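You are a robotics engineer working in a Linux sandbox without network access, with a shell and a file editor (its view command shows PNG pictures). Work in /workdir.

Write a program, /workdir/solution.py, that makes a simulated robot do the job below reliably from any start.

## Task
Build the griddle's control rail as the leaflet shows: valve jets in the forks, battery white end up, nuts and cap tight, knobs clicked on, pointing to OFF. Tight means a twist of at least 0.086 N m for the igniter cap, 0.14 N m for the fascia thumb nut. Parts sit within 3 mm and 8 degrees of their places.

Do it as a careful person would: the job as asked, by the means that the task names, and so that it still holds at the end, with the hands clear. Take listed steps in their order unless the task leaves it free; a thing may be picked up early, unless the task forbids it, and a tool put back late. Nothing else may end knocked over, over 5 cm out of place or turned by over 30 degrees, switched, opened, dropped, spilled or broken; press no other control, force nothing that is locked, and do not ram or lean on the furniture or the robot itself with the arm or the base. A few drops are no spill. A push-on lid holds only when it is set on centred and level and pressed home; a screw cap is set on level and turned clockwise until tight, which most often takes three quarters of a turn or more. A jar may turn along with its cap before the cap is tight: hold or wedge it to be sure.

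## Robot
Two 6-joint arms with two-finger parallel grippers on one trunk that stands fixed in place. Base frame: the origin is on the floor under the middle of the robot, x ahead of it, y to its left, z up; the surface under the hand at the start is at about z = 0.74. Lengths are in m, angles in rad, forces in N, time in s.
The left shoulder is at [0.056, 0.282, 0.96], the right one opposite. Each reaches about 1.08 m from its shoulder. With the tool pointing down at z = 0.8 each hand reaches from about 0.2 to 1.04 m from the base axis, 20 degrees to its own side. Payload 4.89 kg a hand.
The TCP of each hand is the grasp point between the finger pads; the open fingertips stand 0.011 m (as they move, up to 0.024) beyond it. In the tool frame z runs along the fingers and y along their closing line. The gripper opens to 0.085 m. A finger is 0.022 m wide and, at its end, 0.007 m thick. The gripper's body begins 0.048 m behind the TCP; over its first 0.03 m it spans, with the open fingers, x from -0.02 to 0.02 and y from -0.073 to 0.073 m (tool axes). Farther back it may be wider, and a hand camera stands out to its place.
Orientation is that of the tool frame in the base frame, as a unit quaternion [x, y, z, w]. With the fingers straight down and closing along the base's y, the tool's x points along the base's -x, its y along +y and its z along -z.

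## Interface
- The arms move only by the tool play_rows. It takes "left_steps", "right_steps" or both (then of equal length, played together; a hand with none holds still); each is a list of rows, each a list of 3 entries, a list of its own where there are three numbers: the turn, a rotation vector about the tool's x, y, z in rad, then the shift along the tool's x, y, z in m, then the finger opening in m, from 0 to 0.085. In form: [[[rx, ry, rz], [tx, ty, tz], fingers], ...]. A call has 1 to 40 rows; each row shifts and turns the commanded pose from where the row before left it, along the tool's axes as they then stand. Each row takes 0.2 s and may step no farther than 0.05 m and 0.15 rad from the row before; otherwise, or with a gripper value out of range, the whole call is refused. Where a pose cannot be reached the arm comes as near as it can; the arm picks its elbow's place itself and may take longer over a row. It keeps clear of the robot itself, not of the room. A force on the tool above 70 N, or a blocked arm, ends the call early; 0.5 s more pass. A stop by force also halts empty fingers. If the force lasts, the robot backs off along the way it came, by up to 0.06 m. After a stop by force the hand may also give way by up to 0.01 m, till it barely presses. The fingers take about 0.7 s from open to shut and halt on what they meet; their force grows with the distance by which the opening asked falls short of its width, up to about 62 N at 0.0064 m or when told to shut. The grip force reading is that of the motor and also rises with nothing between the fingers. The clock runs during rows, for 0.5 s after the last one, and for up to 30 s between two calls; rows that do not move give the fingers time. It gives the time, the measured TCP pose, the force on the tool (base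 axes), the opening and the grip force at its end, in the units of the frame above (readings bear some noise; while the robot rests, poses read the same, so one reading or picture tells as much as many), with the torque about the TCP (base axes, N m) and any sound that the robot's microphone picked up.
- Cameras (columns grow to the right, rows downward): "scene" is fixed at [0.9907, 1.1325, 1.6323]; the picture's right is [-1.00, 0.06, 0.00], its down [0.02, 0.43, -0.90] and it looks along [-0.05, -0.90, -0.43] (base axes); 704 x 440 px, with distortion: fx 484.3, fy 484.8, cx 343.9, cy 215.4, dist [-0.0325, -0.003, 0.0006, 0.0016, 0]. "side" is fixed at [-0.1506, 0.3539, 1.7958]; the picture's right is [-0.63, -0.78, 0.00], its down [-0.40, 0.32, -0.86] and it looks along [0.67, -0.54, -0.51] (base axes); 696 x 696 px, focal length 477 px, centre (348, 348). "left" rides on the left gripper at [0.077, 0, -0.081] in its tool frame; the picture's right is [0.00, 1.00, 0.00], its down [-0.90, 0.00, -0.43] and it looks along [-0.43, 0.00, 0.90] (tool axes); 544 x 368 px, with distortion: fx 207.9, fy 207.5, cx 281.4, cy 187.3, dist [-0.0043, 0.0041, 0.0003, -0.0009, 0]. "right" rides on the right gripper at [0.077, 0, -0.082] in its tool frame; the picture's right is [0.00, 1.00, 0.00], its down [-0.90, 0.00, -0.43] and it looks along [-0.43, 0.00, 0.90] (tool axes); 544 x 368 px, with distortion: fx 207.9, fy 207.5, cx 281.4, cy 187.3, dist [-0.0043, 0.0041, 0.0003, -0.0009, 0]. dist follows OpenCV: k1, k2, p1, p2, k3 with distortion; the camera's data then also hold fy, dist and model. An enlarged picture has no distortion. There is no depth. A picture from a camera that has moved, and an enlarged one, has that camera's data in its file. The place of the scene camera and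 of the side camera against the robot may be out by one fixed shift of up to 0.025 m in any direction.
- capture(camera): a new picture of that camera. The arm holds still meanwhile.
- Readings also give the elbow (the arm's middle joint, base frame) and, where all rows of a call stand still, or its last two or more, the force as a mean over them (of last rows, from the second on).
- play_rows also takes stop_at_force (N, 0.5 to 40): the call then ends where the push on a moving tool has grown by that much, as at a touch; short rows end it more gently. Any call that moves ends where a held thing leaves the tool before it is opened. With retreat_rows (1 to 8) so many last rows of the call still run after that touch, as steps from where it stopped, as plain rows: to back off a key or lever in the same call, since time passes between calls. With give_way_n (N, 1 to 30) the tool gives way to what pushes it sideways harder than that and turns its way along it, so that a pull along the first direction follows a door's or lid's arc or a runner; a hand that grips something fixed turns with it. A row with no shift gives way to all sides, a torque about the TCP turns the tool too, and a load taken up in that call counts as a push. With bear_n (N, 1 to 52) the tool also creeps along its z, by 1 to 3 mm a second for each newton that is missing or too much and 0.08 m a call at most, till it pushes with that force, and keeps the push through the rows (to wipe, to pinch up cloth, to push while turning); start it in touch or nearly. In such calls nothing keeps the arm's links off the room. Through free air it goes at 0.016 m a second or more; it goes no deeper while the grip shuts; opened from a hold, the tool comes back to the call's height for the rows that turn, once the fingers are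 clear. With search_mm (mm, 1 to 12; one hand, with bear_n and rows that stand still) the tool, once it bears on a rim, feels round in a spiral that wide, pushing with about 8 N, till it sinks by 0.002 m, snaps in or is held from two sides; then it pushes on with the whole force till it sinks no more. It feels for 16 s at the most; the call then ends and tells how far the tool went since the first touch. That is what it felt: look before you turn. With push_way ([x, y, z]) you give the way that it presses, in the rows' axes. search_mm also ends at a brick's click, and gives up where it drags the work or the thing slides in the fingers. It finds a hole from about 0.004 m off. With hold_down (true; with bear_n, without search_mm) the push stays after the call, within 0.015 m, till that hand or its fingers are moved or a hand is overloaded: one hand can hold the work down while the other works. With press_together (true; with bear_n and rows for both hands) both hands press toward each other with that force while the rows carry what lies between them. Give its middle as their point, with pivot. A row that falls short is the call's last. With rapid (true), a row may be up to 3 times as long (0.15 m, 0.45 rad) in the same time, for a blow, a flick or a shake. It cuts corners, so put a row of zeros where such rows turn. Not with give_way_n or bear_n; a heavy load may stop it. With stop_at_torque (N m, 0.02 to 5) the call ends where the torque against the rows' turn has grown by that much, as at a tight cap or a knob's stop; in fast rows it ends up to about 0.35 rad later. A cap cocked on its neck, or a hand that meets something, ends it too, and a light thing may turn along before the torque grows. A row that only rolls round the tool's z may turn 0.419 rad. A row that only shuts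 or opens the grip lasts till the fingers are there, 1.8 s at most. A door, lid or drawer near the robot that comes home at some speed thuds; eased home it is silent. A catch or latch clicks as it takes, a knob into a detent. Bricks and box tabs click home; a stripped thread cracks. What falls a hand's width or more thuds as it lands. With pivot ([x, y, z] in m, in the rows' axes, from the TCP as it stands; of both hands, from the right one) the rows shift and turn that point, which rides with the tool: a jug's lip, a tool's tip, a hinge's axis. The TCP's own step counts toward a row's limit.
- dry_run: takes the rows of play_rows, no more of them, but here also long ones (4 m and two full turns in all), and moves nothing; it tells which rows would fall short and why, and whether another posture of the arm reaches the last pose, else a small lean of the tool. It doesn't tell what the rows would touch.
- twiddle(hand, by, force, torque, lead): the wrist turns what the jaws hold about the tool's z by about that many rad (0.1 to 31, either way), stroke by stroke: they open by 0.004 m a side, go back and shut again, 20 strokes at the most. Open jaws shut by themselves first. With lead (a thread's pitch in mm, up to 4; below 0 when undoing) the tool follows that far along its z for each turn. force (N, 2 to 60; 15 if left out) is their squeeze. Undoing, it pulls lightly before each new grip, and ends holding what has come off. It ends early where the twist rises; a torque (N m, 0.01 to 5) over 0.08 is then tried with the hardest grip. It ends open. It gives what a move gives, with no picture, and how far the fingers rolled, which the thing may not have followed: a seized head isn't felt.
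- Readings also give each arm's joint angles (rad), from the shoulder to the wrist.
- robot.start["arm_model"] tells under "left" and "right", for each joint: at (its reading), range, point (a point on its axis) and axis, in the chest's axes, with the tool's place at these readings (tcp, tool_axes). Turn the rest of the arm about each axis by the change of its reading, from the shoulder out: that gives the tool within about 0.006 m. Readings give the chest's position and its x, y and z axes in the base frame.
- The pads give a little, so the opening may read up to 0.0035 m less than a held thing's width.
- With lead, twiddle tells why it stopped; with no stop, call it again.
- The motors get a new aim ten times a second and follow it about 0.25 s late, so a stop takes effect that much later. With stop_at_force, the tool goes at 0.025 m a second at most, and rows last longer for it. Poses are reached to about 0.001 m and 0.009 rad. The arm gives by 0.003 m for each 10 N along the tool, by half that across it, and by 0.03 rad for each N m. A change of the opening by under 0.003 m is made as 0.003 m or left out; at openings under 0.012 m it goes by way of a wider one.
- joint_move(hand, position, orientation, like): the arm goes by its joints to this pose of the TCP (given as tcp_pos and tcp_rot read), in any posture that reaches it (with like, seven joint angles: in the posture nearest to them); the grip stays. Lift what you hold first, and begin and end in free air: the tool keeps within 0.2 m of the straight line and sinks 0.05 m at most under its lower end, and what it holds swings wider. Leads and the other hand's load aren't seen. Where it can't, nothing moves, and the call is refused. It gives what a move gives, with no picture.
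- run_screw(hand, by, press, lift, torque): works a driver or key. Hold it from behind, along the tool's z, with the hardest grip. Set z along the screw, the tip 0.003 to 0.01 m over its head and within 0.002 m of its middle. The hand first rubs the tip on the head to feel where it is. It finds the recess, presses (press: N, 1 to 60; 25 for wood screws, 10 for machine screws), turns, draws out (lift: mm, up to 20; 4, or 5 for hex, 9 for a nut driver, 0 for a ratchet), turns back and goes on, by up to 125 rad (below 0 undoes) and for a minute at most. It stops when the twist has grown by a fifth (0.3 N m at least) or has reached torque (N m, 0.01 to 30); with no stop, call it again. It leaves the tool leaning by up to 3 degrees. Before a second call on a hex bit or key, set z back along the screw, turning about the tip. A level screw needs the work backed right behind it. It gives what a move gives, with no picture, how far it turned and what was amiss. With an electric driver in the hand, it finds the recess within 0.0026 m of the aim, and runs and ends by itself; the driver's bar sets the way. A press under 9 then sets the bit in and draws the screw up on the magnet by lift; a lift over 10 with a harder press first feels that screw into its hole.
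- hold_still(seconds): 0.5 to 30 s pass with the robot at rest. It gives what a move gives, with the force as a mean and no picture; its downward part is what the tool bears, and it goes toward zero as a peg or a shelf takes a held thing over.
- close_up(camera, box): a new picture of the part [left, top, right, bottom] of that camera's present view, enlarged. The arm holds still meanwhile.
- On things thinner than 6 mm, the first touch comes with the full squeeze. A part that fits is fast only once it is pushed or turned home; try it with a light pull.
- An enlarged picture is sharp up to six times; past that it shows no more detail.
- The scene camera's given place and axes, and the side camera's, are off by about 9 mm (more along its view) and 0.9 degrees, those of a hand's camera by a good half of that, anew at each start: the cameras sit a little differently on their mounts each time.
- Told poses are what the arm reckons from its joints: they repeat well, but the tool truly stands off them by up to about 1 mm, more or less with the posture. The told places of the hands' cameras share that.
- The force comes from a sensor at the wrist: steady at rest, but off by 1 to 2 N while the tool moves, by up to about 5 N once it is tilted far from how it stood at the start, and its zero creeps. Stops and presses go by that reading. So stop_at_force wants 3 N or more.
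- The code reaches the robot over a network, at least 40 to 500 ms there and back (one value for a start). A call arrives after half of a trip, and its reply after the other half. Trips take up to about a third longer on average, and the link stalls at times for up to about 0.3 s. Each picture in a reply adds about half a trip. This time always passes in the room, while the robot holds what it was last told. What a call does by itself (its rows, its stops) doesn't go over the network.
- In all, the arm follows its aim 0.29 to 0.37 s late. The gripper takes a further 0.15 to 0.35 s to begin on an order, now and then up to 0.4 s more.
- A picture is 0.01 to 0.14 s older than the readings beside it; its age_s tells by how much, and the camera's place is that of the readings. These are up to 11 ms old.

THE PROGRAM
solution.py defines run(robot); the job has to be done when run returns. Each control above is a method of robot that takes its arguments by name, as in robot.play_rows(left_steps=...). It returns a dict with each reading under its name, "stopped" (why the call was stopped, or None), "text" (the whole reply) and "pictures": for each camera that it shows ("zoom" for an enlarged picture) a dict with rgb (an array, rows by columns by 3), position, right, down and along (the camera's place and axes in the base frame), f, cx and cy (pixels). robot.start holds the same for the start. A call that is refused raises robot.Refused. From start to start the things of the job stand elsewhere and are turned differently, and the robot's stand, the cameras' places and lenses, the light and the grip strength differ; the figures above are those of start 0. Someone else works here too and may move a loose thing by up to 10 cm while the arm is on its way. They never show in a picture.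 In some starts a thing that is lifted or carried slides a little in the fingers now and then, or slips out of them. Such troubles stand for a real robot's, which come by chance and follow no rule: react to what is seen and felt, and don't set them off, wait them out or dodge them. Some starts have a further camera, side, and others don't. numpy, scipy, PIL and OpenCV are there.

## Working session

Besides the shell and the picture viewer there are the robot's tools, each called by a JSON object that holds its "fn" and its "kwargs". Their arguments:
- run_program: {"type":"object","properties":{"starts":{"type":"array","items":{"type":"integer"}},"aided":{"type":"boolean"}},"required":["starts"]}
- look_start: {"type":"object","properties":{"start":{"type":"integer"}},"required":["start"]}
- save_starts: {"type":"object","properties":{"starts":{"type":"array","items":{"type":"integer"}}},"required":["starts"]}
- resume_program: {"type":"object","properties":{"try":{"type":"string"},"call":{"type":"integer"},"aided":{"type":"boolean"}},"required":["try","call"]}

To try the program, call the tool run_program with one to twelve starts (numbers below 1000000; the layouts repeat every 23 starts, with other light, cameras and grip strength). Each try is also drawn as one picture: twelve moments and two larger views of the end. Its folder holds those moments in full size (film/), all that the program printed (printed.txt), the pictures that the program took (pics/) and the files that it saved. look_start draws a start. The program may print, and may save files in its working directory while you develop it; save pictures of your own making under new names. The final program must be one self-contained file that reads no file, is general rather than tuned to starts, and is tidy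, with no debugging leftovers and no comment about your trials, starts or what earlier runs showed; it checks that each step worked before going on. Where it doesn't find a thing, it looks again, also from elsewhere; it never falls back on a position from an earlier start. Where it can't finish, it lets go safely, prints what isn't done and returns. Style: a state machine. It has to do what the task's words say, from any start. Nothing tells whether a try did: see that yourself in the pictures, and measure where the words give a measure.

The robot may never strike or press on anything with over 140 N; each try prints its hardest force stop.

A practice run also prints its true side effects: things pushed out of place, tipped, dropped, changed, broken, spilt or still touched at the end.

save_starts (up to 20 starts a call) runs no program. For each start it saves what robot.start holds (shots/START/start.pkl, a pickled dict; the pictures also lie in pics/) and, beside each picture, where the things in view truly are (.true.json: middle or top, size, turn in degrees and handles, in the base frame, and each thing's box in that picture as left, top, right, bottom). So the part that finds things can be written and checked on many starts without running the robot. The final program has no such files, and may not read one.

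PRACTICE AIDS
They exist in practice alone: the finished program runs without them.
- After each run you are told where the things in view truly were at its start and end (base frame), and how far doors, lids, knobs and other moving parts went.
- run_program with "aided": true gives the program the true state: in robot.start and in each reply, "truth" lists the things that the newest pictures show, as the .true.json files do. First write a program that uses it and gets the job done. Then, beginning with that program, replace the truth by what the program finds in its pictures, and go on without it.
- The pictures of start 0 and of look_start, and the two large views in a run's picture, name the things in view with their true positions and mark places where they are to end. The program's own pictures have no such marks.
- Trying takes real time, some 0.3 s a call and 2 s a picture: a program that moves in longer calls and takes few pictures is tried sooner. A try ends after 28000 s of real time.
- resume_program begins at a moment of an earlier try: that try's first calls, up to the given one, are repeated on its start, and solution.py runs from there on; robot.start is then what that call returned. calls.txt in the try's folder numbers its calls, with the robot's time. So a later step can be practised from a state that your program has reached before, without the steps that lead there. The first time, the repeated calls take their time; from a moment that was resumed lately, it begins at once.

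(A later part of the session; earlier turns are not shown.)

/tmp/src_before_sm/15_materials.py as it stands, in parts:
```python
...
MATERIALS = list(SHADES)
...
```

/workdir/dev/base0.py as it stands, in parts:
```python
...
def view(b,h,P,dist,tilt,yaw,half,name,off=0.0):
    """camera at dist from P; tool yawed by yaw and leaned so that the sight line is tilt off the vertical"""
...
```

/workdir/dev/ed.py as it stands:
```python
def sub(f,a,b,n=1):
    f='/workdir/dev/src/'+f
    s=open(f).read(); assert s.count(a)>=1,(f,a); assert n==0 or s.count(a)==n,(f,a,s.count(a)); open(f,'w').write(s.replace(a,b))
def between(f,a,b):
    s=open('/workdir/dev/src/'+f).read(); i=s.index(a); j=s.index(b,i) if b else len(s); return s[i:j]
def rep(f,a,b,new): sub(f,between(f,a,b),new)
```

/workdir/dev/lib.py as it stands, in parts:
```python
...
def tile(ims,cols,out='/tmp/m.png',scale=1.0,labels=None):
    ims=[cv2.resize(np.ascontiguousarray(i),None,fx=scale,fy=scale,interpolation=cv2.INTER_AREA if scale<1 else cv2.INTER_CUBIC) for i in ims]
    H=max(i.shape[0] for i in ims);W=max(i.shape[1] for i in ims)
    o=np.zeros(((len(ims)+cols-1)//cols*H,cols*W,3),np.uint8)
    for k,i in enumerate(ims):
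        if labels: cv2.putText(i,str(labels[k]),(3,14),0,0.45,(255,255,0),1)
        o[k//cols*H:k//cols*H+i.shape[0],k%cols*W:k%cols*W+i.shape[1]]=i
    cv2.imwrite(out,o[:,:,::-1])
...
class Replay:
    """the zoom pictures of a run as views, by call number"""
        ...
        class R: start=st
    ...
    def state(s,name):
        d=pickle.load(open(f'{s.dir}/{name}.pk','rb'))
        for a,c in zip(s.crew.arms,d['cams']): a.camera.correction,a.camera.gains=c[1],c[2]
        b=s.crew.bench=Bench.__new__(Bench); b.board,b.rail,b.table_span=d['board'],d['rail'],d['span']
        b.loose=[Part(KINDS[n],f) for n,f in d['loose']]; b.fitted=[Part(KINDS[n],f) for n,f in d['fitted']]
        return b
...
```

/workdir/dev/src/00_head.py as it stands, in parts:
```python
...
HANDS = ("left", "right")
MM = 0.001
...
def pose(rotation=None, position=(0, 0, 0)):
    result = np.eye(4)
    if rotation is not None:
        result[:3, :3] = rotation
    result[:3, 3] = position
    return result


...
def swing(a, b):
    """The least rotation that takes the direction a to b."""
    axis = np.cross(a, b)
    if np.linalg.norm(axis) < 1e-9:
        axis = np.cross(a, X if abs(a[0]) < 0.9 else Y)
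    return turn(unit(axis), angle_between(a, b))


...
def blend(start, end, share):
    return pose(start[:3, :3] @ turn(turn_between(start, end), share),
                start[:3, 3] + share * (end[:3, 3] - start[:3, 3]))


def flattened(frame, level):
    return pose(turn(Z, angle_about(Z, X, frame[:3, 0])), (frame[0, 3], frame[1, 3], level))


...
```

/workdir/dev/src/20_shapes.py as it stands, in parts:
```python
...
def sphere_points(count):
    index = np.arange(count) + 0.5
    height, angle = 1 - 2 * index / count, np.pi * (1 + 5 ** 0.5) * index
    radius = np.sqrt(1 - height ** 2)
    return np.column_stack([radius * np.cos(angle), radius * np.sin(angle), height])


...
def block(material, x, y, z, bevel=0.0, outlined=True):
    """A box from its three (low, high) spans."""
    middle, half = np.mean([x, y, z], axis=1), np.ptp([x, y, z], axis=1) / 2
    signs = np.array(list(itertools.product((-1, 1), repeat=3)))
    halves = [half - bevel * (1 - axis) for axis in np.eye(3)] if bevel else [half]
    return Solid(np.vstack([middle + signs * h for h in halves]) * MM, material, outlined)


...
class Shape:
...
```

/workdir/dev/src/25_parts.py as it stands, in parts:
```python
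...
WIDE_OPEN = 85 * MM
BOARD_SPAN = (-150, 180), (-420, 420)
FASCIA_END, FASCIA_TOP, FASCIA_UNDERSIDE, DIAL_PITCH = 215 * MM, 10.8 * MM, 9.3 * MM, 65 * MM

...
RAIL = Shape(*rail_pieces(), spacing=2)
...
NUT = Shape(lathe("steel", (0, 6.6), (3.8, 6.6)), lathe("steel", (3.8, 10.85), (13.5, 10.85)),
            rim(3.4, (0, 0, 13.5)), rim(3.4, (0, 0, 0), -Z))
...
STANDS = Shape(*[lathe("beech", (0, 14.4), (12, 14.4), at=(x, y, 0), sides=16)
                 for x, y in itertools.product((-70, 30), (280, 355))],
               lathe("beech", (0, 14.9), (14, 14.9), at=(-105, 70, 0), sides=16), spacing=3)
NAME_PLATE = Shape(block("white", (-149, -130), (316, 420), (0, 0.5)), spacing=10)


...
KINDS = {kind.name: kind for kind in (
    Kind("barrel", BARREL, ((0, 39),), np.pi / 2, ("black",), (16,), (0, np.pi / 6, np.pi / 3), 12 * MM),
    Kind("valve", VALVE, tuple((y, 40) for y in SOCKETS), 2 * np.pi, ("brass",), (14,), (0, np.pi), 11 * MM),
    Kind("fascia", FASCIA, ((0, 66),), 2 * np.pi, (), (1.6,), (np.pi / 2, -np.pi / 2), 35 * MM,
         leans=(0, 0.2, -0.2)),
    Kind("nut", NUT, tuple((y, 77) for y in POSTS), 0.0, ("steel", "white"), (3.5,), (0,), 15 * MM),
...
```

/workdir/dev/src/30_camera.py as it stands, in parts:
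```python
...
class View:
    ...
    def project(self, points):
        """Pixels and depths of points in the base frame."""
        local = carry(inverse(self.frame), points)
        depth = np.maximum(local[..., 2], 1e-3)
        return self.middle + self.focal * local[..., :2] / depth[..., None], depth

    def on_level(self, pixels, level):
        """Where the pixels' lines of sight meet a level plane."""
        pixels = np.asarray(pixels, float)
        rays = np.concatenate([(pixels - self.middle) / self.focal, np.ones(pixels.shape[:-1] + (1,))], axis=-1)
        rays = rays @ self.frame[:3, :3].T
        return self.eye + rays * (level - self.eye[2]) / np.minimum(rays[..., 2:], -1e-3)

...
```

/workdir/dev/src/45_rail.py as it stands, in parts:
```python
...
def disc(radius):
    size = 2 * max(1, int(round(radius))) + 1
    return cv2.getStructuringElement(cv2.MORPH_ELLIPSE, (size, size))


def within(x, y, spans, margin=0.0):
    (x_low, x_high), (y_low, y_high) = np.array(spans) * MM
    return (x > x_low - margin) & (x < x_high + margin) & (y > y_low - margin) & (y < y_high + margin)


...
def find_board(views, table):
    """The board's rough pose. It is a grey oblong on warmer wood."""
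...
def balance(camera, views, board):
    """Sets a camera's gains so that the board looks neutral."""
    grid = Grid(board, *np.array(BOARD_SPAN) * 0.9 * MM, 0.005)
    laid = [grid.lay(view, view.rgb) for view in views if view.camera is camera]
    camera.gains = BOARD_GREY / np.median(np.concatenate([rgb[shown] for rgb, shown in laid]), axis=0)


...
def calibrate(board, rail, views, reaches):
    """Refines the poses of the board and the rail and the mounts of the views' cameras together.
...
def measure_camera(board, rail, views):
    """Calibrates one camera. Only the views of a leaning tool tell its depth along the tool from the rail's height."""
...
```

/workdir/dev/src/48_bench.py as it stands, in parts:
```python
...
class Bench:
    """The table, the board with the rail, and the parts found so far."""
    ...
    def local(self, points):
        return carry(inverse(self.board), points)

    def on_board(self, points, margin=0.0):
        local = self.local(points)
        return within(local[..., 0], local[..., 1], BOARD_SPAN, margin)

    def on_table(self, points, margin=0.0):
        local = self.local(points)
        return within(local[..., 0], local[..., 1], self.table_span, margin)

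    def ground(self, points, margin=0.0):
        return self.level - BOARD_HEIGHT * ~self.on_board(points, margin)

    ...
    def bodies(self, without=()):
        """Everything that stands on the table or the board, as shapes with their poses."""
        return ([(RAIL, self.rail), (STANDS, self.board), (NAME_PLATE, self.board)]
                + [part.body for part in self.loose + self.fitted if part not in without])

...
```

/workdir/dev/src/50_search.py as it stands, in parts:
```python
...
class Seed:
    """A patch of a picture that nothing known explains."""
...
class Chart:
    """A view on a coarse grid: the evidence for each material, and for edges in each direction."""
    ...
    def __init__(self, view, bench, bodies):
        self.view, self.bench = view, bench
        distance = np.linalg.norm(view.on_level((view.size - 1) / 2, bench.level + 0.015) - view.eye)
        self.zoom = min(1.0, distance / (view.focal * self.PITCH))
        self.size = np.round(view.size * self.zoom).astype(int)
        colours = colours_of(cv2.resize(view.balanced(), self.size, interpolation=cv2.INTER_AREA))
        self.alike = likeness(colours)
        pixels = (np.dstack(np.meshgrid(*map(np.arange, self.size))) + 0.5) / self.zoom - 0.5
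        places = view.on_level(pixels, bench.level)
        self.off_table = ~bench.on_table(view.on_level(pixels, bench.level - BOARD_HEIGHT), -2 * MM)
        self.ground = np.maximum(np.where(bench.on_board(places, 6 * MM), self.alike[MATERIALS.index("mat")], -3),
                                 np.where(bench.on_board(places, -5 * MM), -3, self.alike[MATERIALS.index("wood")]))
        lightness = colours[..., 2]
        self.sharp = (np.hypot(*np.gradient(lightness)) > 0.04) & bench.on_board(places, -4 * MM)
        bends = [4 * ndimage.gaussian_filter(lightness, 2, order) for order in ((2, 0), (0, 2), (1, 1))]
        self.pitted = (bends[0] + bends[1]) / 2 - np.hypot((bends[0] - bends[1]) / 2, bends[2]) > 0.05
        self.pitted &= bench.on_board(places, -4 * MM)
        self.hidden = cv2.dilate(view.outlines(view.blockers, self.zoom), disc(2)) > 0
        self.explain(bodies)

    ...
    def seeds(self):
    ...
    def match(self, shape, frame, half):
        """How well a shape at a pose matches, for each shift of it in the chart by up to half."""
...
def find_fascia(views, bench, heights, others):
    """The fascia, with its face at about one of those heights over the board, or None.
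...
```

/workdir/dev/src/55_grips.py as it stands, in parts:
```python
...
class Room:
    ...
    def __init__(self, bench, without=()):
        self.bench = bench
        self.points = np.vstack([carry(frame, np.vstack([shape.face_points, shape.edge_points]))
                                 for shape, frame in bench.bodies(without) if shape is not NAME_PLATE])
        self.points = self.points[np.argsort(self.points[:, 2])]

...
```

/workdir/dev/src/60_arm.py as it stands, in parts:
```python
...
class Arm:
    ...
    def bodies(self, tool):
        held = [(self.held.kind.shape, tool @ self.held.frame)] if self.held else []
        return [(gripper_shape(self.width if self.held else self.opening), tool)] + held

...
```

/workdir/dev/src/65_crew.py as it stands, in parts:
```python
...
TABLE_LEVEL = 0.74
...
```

```bash
cd /workdir/dev; cat > _b.py <<'EOF'
exec(open('lib.py').read())
r=Replay(sys.argv[1]); b=r.state(sys.argv[2]); vs=r(int(sys.argv[3]),int(sys.argv[4]))
if len(sys.argv)>5: b.fitted=[]
ims=[]
for v in vs:
    c=Chart(v,b,b.bodies(without=b.loose)); im=v.rgb.copy()
    odd=cv2.resize(c.odd.astype(np.uint8),im.shape[1::-1],interpolation=cv2.INTER_NEAREST)
    cs,_=cv2.findContours(odd,cv2.RETR_LIST,cv2.CHAIN_APPROX_NONE); cv2.drawContours(im,cs,-1,(255,0,255),1)
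    for s in c.seeds():
        p=v.project(s.point)[0].astype(int); cv2.putText(im,f'{s.kinds[0].name[:3]}{s.promise:.2f}',(int(p[0])+8,int(p[1])),0,0.4,(0,255,0),1)
    ims.append(im)
tile(ims,3)
EOF
python3 _b.py 019_start2 state1 1 12 x
```

```text
(no output)
```

View /tmp/m.png

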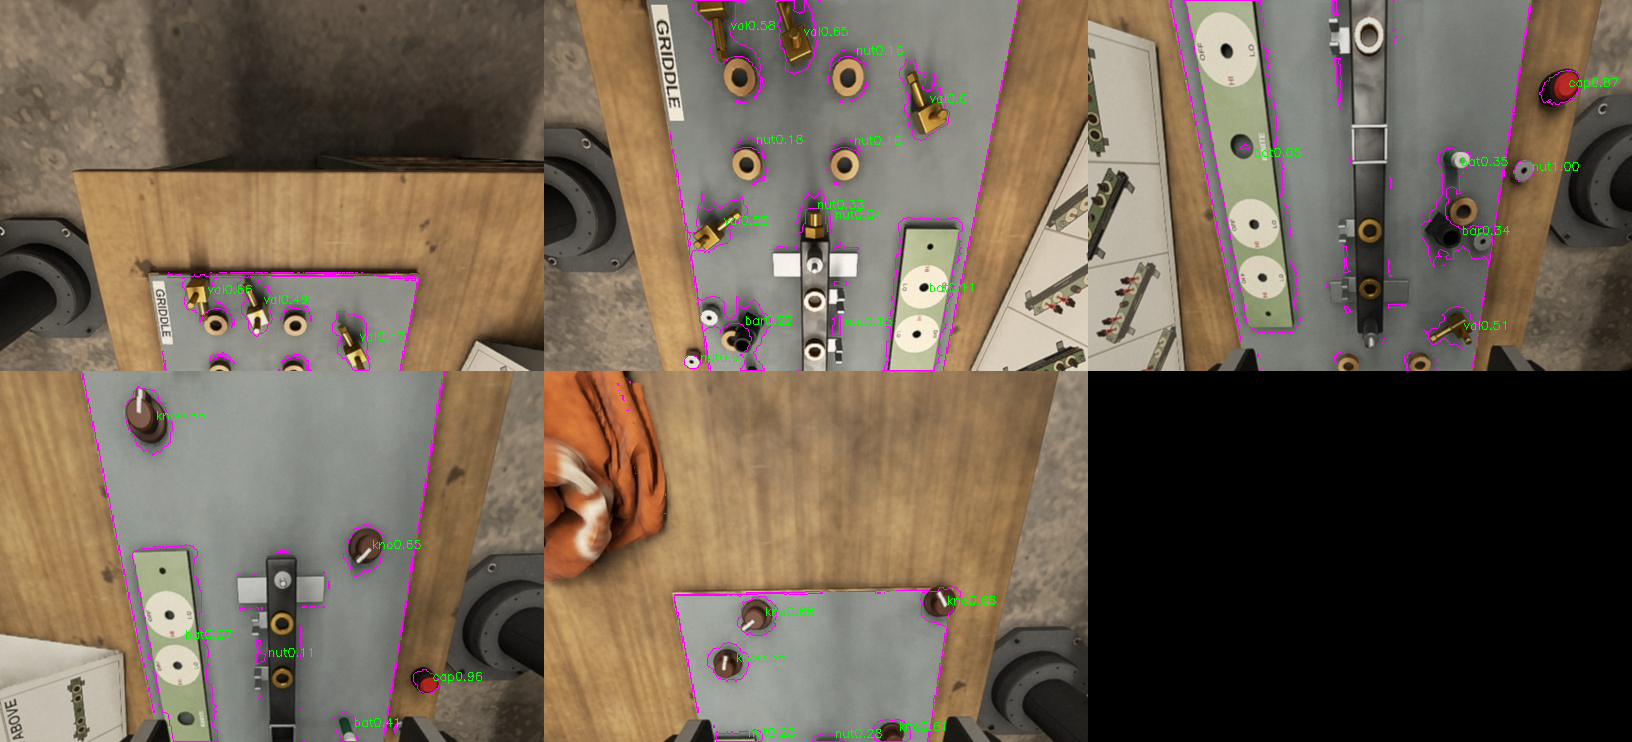

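```bash
cd /workdir/dev; cat >> lib.py <<'EOF'
NAMES={'gas valve':'valve','igniter barrel':'barrel','control fascia':'fascia','fascia thumb nut':'nut','igniter battery':'battery','igniter cap':'cap','burner knob':'knob'}
def first_survey(run):
    """calibrated first survey of a run: replay, bench, views, truth (cached)"""
    r=Replay(run); path=r.dir+'/cal.pk'; calls=list(r.shots); sv=[r(n) for n in calls[:5]]
    if not _os.path.exists(path):
        board=find_board(sv,TABLE_LEVEL)
        for c in r.cams.values(): balance(c,sv,board)
        board,rail=calibrate(board,board,sv,(16,12,9,6,4,3)); out=[]
        g=[r(n) for n in calls[5:19]]
        for h in ('right','left'): out.append(measure_camera(board,rail,[v for v in g+sv if v.camera is r.cams[h]]))
        rail=flattened(blend(out[0][1],out[1][1],0.5),(out[0][1][2,3]+out[1][1][2,3])/2)
        b=Bench(flattened(blend(out[0][0],out[1][0],0.5),rail[2,3]),rail,sv)
        pickle.dump(dict(board=b.board,rail=b.rail,span=b.table_span,loose=[],fitted=[],cams=[(0,r.cams[h].correction,r.cams[h].gains) for h in HANDS]),open(path,'wb'))
    b=r.state('cal')
    T=eval(next(l for l in r.log if ' truth [' in l).split(' truth ')[1])
    return r,b,sv,[(NAMES[t[0]],np.array(t[1]),t[3]) for t in T if t[0] in NAMES]
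EOF
cat > _c.py <<'EOF'
exec(open('lib.py').read())
if _os.path.exists('_seeds.py'): exec(open('_seeds.py').read())
tot=[]
for run in sys.argv[1:]:
    r,b,sv,T=first_survey(run)
    b.loose+=filter(None,[find_fascia(sv,b,(0.006,),b.bodies())])
    t=time.time(); charts=[Chart(v,b,b.bodies()) for v in sv]; seeds=[s for c in charts for s in c.seeds()]; t=time.time()-t
    out=[]
    for name,c,tilt in T:
        if name=='fascia': continue
        p=max([s.promise*(1 if s.kinds[0].name==name else 0.6) for s in seeds if np.linalg.norm((s.point-c)[:2])<0.02 and KINDS[name] in s.kinds],default=0)
        out.append(f"{name[:3]}{'*'*(tilt>5)}{p:.2f}"); tot.append(p)
    false=sorted([(round(s.promise,2),s.kinds[0].name[:3],tuple(np.round(b.local(s.point)[:2]*1000).astype(int).tolist())) for s in seeds if all(np.linalg.norm((s.point-c)[:2])>0.045 for n,c,_ in T if n!='fascia')],reverse=True)
    print(run,f'{t:.1f}s',' '.join(out),'| false',len(false),[(float(a),k,p) for a,k,p in false[:4]],flush=True)
print(np.sort(tot)[:12].round(2))
EOF
python3 _c.py 019_start{1,2,3,4} 014_start0
```

```text
019_start1 0.9s val0.55 val0.46 val0.55 val0.72 bar0.41 bat1.00 kno1.00 kno0.66 kno0.66 kno0.65 cap0.56 nut1.00 nut0.96 | false 15 [(0.33, 'nut', (-5, 239)), (0.23, 'kno', (173, -618)), (0.22, 'nut', (128, 221)), (0.22, 'nut', (-13, 228))]
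019_start2 1.0s val0.61 val0.65 val0.51 val0.65 bar0.34 bat0.41 kno0.74 kno0.65 kno0.67 kno0.66 cap0.97 nut1.00 nut0.00 | false 12 [(0.32, 'nut', (-5, 237)), (0.29, 'nut', (0, -217)), (0.17, 'nut', (-65, 300)), (0.15, 'nut', (32, 300))]
019_start3 0.9s val0.57 val0.58 val0.00 val*0.49 bar0.66 bat1.00 kno1.00 kno1.00 kno0.63 kno0.62 cap*0.59 nut*0.26 nut1.00 | false 17 [(0.22, 'nut', (123, 221)), (0.22, 'nut', (-2, 243)), (0.2, 'nut', (28, -87)), (0.19, 'nut', (-15, 229))]
019_start4 0.9s val0.69 val0.55 val0.56 val0.72 bar0.57 bat1.00 kno0.95 kno1.00 kno0.69 kno0.67 cap0.89 nut1.00 nut0.82 | false 16 [(1.0, 'val', (179, -594)), (0.46, 'nut', (-9, 235)), (0.32, 'val', (178, -502)), (0.29, 'val', (175, -568))]
014_start0 0.9s val0.41 val0.39 val0.25 val0.77 bar0.56 bat1.00 kno1.00 kno0.71 kno0.63 kno0.64 cap1.00 nut1.00 nut0.98 | false 22 [(0.25, 'nut', (-9, 238)), (0.22, 'nut', (122, 224)), (0.21, 'nut', (24, -87)), (0.17, 'nut', (26, 100))]
[0.   0.   0.25 0.26 0.34 0.39 0.41 0.41 0.41 0.46 0.49 0.51]
```

```bash
cd /workdir/dev; cat > _seeds.py <<'EOF'
def _seeds(self):
    odd = cv2.morphologyEx(self.odd.astype(np.uint8), cv2.MORPH_OPEN, disc(2)) > 0
    def density(mask):
        return cv2.GaussianBlur((mask & odd).astype(np.float32), (0, 0), 4.5)
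    def peaks(image, least):
        return np.argwhere((image > least) & (image == cv2.dilate(image, disc(9))))
    def share_of(names):
        return density(np.any([self.evidence[MATERIALS.index(name)] > 0.6 for name in names], axis=0))
    shares = {kind: share_of(kind.telltales) for kind in KINDS.values() if kind.telltales}
    coloured = share_of(("brass", "black", "red", "brown", "green"))
    seeds = []
    for row, column in np.vstack([peaks(coloured, 0.1), peaks(density(odd) - coloured + 2 * density(self.pitted), 0.25)]):
        point = self.view.on_level((np.array([column, row]) + 0.5) / self.zoom - 0.5, self.bench.level + 0.012)
        ranks = {kind: float(share[row, column]) for kind, share in shares.items()}
        if coloured[row, column] < 0.25:
            standing = pose(None, (point[0], point[1], self.bench.ground(point)))
            ranks[KINDS["nut"]] += 2.5 * max(self.match(NUT, standing, 6).max(), 0.04)
        kinds = sorted((kind for kind in ranks if ranks[kind] > 0.08), key=ranks.get, reverse=True)
        if kinds:
            seeds.append(Seed(point, kinds, min(ranks[kinds[0]], 1)))
    return seeds
Chart.seeds=_seeds
EOF
python3 _c.py 019_start{1,2,3,4} 014_start0
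```

```text
019_start1 1.1s val0.76 val0.92 val0.95 val0.95 bar0.81 bat0.60 kno0.94 kno0.95 kno0.97 kno0.96 cap0.94 nut1.00 nut0.92 | false 12 [(0.23999999463558197, 'nut', (-3, 246)), (0.24, 'kno', (173, -617)), (0.15, 'bar', (-12, 218)), (0.1, 'nut', (141, 221))]
019_start2 1.1s val0.97 val0.99 val0.92 val0.97 bar0.97 bat0.50 kno0.85 kno0.95 kno0.95 kno1.00 cap0.94 nut1.00 nut0.68 | false 10 [(0.44, 'val', (125, 288)), (0.25999999046325684, 'nut', (28, -90)), (0.18000000715255737, 'nut', (0, -210)), (0.18000000715255737, 'nut', (-2, 243))]
019_start3 0.9s val0.91 val0.97 val0.00 val*0.80 bar0.23 bat0.60 kno0.80 kno0.99 kno0.88 kno0.92 cap*0.54 nut*0.00 nut1.00 | false 11 [(0.28999999165534973, 'nut', (29, -87)), (0.20000000298023224, 'nut', (26, 136)), (0.1899999976158142, 'nut', (29, -70)), (0.17000000178813934, 'nut', (26, -59))]
019_start4 1.0s val0.99 val0.97 val0.93 val0.99 bar0.98 bat0.72 kno0.48 kno0.94 kno0.99 kno0.98 cap0.88 nut1.00 nut0.70 | false 13 [(0.5, 'val', (180, -599)), (0.35, 'val', (178, -503)), (0.3499999940395355, 'nut', (-4, 241)), (0.3, 'val', (175, -569))]
014_start0 1.0s val0.90 val0.95 val0.30 val0.99 bar0.94 bat0.61 kno0.93 kno1.00 kno0.96 kno0.91 cap0.96 nut1.00 nut0.89 | false 14 [(0.2800000011920929, 'nut', (24, -87)), (0.20999999344348907, 'nut', (26, 138)), (0.1899999976158142, 'nut', (-17, 246)), (0.15, 'nut', (167, 134))]
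[0.   0.   0.23 0.3  0.48 0.5  0.54 0.6  0.6  0.61 0.68 0.7 ]
```

```bash
cd /workdir/dev; cat > _b.py <<'EOF'
exec(open('lib.py').read())
if _os.path.exists('_seeds.py'): exec(open('_seeds.py').read())
ims=[]
for a in sys.argv[1:]:
  run,idx=a.split(':')
  r,b,sv,T=first_survey(run)
  b.loose+=filter(None,[find_fascia(sv,b,(0.006,),b.bodies())])
  for v in [sv[int(i)] for i in idx]:
    c=Chart(v,b,b.bodies()); im=v.rgb.copy()
    odd=cv2.resize(c.odd.astype(np.uint8),im.shape[1::-1],interpolation=cv2.INTER_NEAREST)
    cs,_=cv2.findContours(odd,cv2.RETR_LIST,cv2.CHAIN_APPROX_NONE); cv2.drawContours(im,cs,-1,(255,0,255),1)
    for s in c.seeds():
        p=v.project(s.point)[0].astype(int); cv2.circle(im,tuple(p.tolist()),2,(0,255,0),-1); cv2.putText(im,f'{s.kinds[0].name[:3]}{s.promise:.2f}',(int(p[0])+8,int(p[1])),0,0.4,(0,255,0),1)
    ims.append(im)
tile(ims,3)
EOF
python3 _b.py 019_start3:012 014_start0:012
```

```text
(no output)
```

View /tmp/m.png

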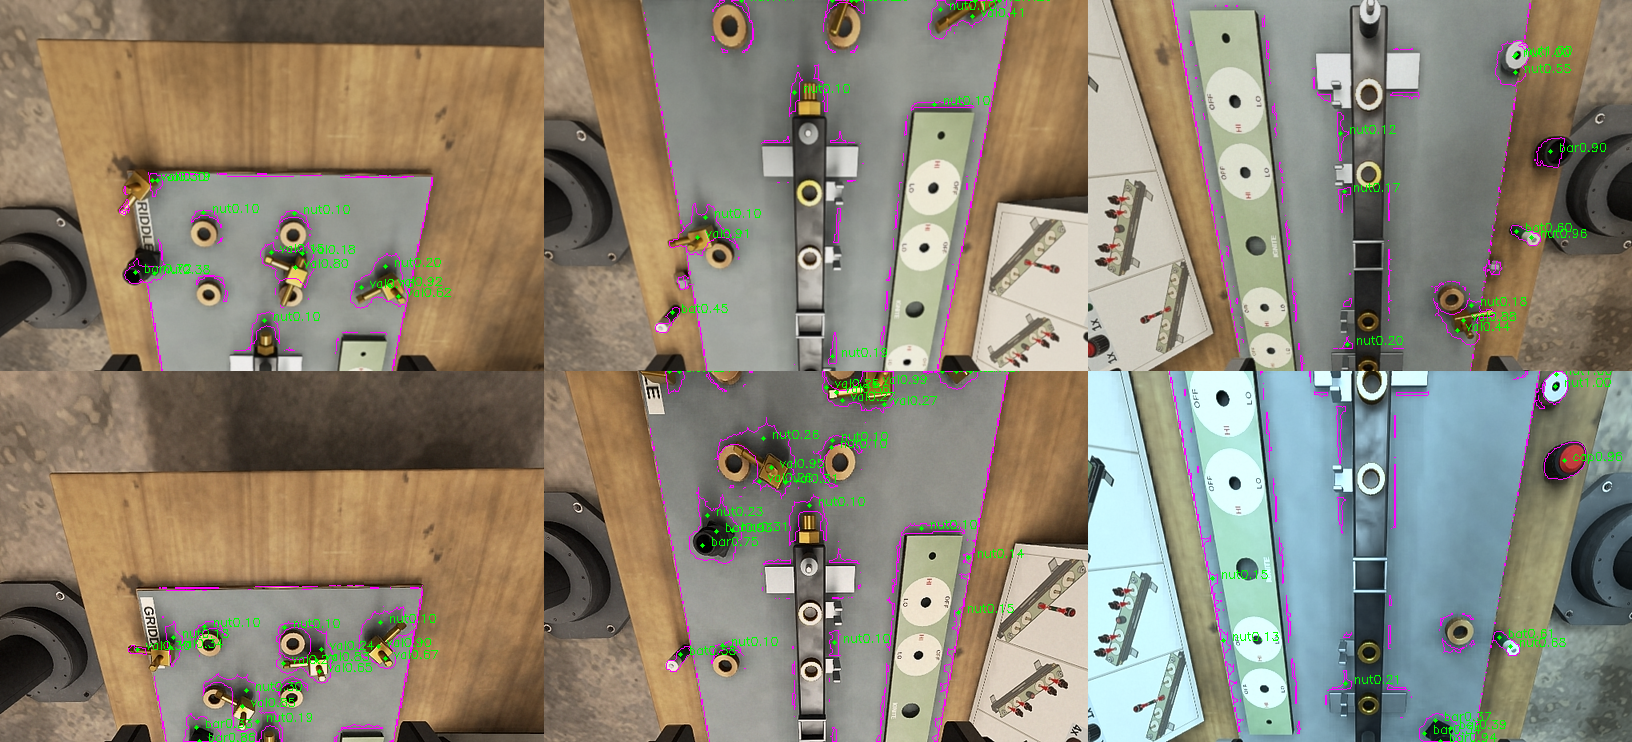

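```bash
cd /workdir/dev; cat > /tmp/e.py <<'EOF'
import sys; sys.path.insert(0,'/workdir/dev')
from ed import *
sub('25_parts.py','NAME_PLATE = Shape(block("white", (-149, -130), (316, 420), (0, 0.5)), spacing=10)\n','')
sub('25_parts.py','BOARD_SPAN = (-150, 180), (-420, 420)\n','BOARD_SPAN, NAME_PLATE = ((-150, 180), (-420, 420)), ((-149, -130), (316, 420))\n')
sub('48_bench.py','''        return ([(RAIL, self.rail), (STANDS, self.board), (NAME_PLATE, self.board)]
                + [part.body''','''        return ([(RAIL, self.rail), (STANDS, self.board)]
                + [part.body''')
sub('48_bench.py','''    def on_board(self, points, margin=0.0):
        local = self.local(points)
        return within(local[..., 0], local[..., 1], BOARD_SPAN, margin)

    def on_table(self, points, margin=0.0):
        local = self.local(points)
        return within(local[..., 0], local[..., 1], self.table_span, margin)
''','''    def over(self, spans, points, margin):
        local = self.local(points)
        return within(local[..., 0], local[..., 1], spans, margin)

    def on_board(self, points, margin=0.0):
        return self.over(BOARD_SPAN, points, margin)

    def on_table(self, points, margin=0.0):
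        return self.over(self.table_span, points, margin)
''')
sub('55_grips.py',' if shape is not NAME_PLATE])','])')
rep('50_search.py','        self.ground = np.maximum(','        self.hidden =','''        on_plate = bench.over(NAME_PLATE, places, 4 * MM)
        grounds = (("mat", bench.on_board(places, 6 * MM)), ("wood", ~bench.on_board(places, -5 * MM)), ("white", on_plate))
        self.ground = np.max([np.where(there, self.alike[MATERIALS.index(name)], -3) for name, there in grounds], axis=0)
        lightness, plain = colours[..., 2], bench.on_board(places, -4 * MM) & ~on_plate
        self.sharp = (np.hypot(*np.gradient(lightness)) > 0.04) & plain
        bends = [4 * ndimage.gaussian_filter(lightness, 2, order) for order in ((2, 0), (0, 2), (1, 1))]
        self.pitted = ((bends[0] + bends[1]) / 2 - np.hypot((bends[0] - bends[1]) / 2, bends[2]) > 0.05) & plain
''')
EOF
python3 /tmp/e.py; cat > _seeds.py <<'EOF'
NUT_POSES=[swing(Z,axis) for axis in sphere_points(40)]
def _seeds(self):
    odd = cv2.morphologyEx(self.odd.astype(np.uint8), cv2.MORPH_OPEN, disc(1)) > 0
    def density(mask):
        return cv2.GaussianBlur((mask & odd).astype(np.float32), (0, 0), 4.5)
    def peaks(image, least):
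        return np.argwhere((image > least) & (image == cv2.dilate(image, disc(9))))
    def share_of(names):
        return density(np.any([self.evidence[MATERIALS.index(name)] > 0.6 for name in names], axis=0))
    shares = {kind: share_of(kind.telltales) for kind in KINDS.values() if kind.telltales}
    coloured = share_of(("brass", "black", "red", "brown", "green"))
    seeds = []
    for row, column in np.vstack([peaks(coloured, 0.1), peaks(density(odd) - coloured + 2 * density(self.pitted), 0.15)]):
        point = self.view.on_level((np.array([column, row]) + 0.5) / self.zoom - 0.5, self.bench.level + 0.012)
        ranks = {kind: float(share[row, column]) for kind, share in shares.items()}
        if coloured[row, column] < 0.25:
            standing = pose(None, (point[0], point[1], self.bench.ground(point)))
            a=self.match(NUT, standing, 6).max()
            c=self.view.on_level((np.array([column, row]) + 0.5) / self.zoom - 0.5, self.bench.level + 0.003)
            bb=max(self.match(NUT, pose(R,c-R@NUT.centre), 6).max() for R in NUT_POSES)
            DBG.append((point,a,bb,ranks[KINDS['nut']],density(odd)[row,column]))
            ranks[KINDS["nut"]] += 2.5 * max(a, 0.04)
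        kinds = sorted((kind for kind in ranks if ranks[kind] > 0.08), key=ranks.get, reverse=True)
        if kinds:
            seeds.append(Seed(point, kinds, min(ranks[kinds[0]], 1)))
    return seeds
DBG=[]
Chart.seeds=_seeds
EOF
cat > _d.py <<'EOF'
exec(open('lib.py').read())
exec(open('_seeds.py').read())
for run in sys.argv[1:]:
    r,b,sv,T=first_survey(run); DBG.clear()
    b.loose+=filter(None,[find_fascia(sv,b,(0.006,),b.bodies())])
    t=time.time(); charts=[Chart(v,b,b.bodies()) for v in sv]; seeds=[s for c in charts for s in c.seeds()]; t=time.time()-t
    print(run,round(t,1))
    for d in DBG:
        if any(np.linalg.norm((d[0]-c)[:2])<0.02 for n,c,_ in T if n=='nut'): print('  nut  ',np.round(d[1:],2))
    F=[d for d in DBG if all(np.linalg.norm((d[0]-c)[:2])>0.045 for n,c,_ in T if n!='fascia')]
    print('  false',len(F),[np.round(d[1:],2).tolist() for d in sorted(F,key=lambda d:-d[2])[:5]])
EOF
python3 _c.py 019_start{1,2,3,4} 014_start0; python3 _d.py 019_start{1,2,3,4} 014_start0
```

```text
019_start1 1.6s val0.90 val0.92 val0.95 val0.95 bar0.81 bat0.61 kno0.94 kno0.95 kno0.97 kno0.96 cap0.94 nut1.00 nut0.92 | false 32 [(0.35, 'kno', (173, -619)), (0.23999999463558197, 'nut', (-3, 246)), (0.23000000417232513, 'nut', (30, -74)), (0.1899999976158142, 'nut', (-2, -216))]
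019_start2 1.3s val0.97 val0.99 val0.92 val0.97 bar0.97 bat0.50 kno0.85 kno0.95 kno0.95 kno1.00 cap0.94 nut1.00 nut0.68 | false 21 [(0.44, 'val', (125, 288)), (0.25999999046325684, 'nut', (28, -92)), (0.18000000715255737, 'nut', (0, 244)), (0.18000000715255737, 'nut', (0, -210))]
019_start3 1.2s val0.91 val0.97 val0.95 val*0.80 bar0.86 bat0.61 kno0.80 kno0.99 kno0.88 kno0.92 cap*0.54 nut*0.49 nut1.00 | false 21 [(0.28999999165534973, 'nut', (29, -151)), (0.28999999165534973, 'nut', (27, -87)), (0.2199999988079071, 'nut', (0, -215)), (0.20000000298023224, 'nut', (28, 136))]
019_start4 1.3s val0.99 val0.97 val0.93 val0.99 bar0.98 bat0.72 kno0.62 kno0.94 kno0.99 kno0.98 cap0.88 nut1.00 nut0.70 | false 22 [(0.51, 'val', (180, -600)), (0.45, 'val', (178, -505)), (0.33000001311302185, 'nut', (-3, 242)), (0.28, 'val', (172, -544))]
014_start0 1.4s val0.90 val0.95 val0.95 val0.99 bar0.94 bat0.61 kno0.93 kno1.00 kno0.96 kno0.91 cap0.96 nut1.00 nut0.89 | false 40 [(0.32, 'kno', (171, -619)), (0.2800000011920929, 'nut', (24, -87)), (0.20999999344348907, 'nut', (26, 138)), (0.1899999976158142, 'nut', (-17, 246))]
[0.49 0.5  0.54 0.61 0.61 0.61 0.62 0.68 0.7  0.72 0.8  0.8 ]
019_start1 1.6
  nut   [0.5  0.56 0.7  0.76]
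  nut   [0.21 0.25 0.1  0.91]
  nut   [0.54 0.56 0.71 0.77]
  nut   [0.36 0.42 0.03 0.9 ]
  false 31 [[0.08, 0.13, 0.0, 0.36], [0.1, 0.13, 0.0, 0.79], [0.06, 0.12, 0.01, 0.46], [0.06, 0.12, 0.0, 0.24], [0.04, 0.12, 0.0, 0.33]]
019_start2 1.3
  nut   [0.24 0.33 0.08 0.95]
  nut   [0.47 0.49 0.7  0.79]
  nut   [0.44 0.52 0.74 0.83]
  nut   [0.27 0.34 0.   0.98]
  false 20 [[0.07, 0.13, 0.0, 0.86], [0.07, 0.12, 0.01, 0.71], [0.1, 0.11, 0.0, 0.39], [0.06, 0.1, 0.0, 0.21], [0.01, 0.08, 0.0, 0.36]]
019_start3 1.1
  nut   [0.07 0.18 0.3  0.31]
  nut   [0.38 0.44 0.12 0.95]
  nut   [0.18 0.27 0.09 0.91]
  nut   [0.38 0.45 0.11 0.97]
  nut   [0.06 0.21 0.27 0.3 ]
  nut   [0.36 0.37 0.02 0.93]
  false 21 [[0.12, 0.14, 0.0, 0.41], [0.11, 0.13, 0.0, 0.24], [0.09, 0.11, 0.0, 0.3], [0.07, 0.11, 0.0, 0.41], [0.07, 0.1, 0.0, 0.42]]
019_start4 1.2
  nut   [0.48 0.55 0.63 0.74]
  nut   [0.28 0.26 0.   0.96]
  nut   [0.48 0.55 0.63 0.74]
  false 19 [[0.1, 0.13, 0.08, 0.7], [0.06, 0.12, 0.0, 0.71], [0.06, 0.1, 0.0, 0.39], [0.04, 0.08, 0.0, 0.25], [0.0, 0.08, 0.0, 0.42]]
014_start0 1.3
  nut   [0.29 0.25 0.81 0.94]
  nut   [-0.1   0.14  0.1   0.3 ]
  nut   [0.26 0.21 0.84 0.86]
  nut   [0.54 0.54 0.67 0.73]
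  nut   [0.34 0.35 0.03 0.95]
  nut   [0.53 0.54 0.67 0.73]
  false 39 [[0.02, 0.16, 0.0, 0.39], [0.05, 0.15, 0.06, 0.93], [0.11, 0.14, 0.0, 0.48], [0.07, 0.11, 0.0, 0.16], [0.08, 0.1, 0.0, 0.4]]
```

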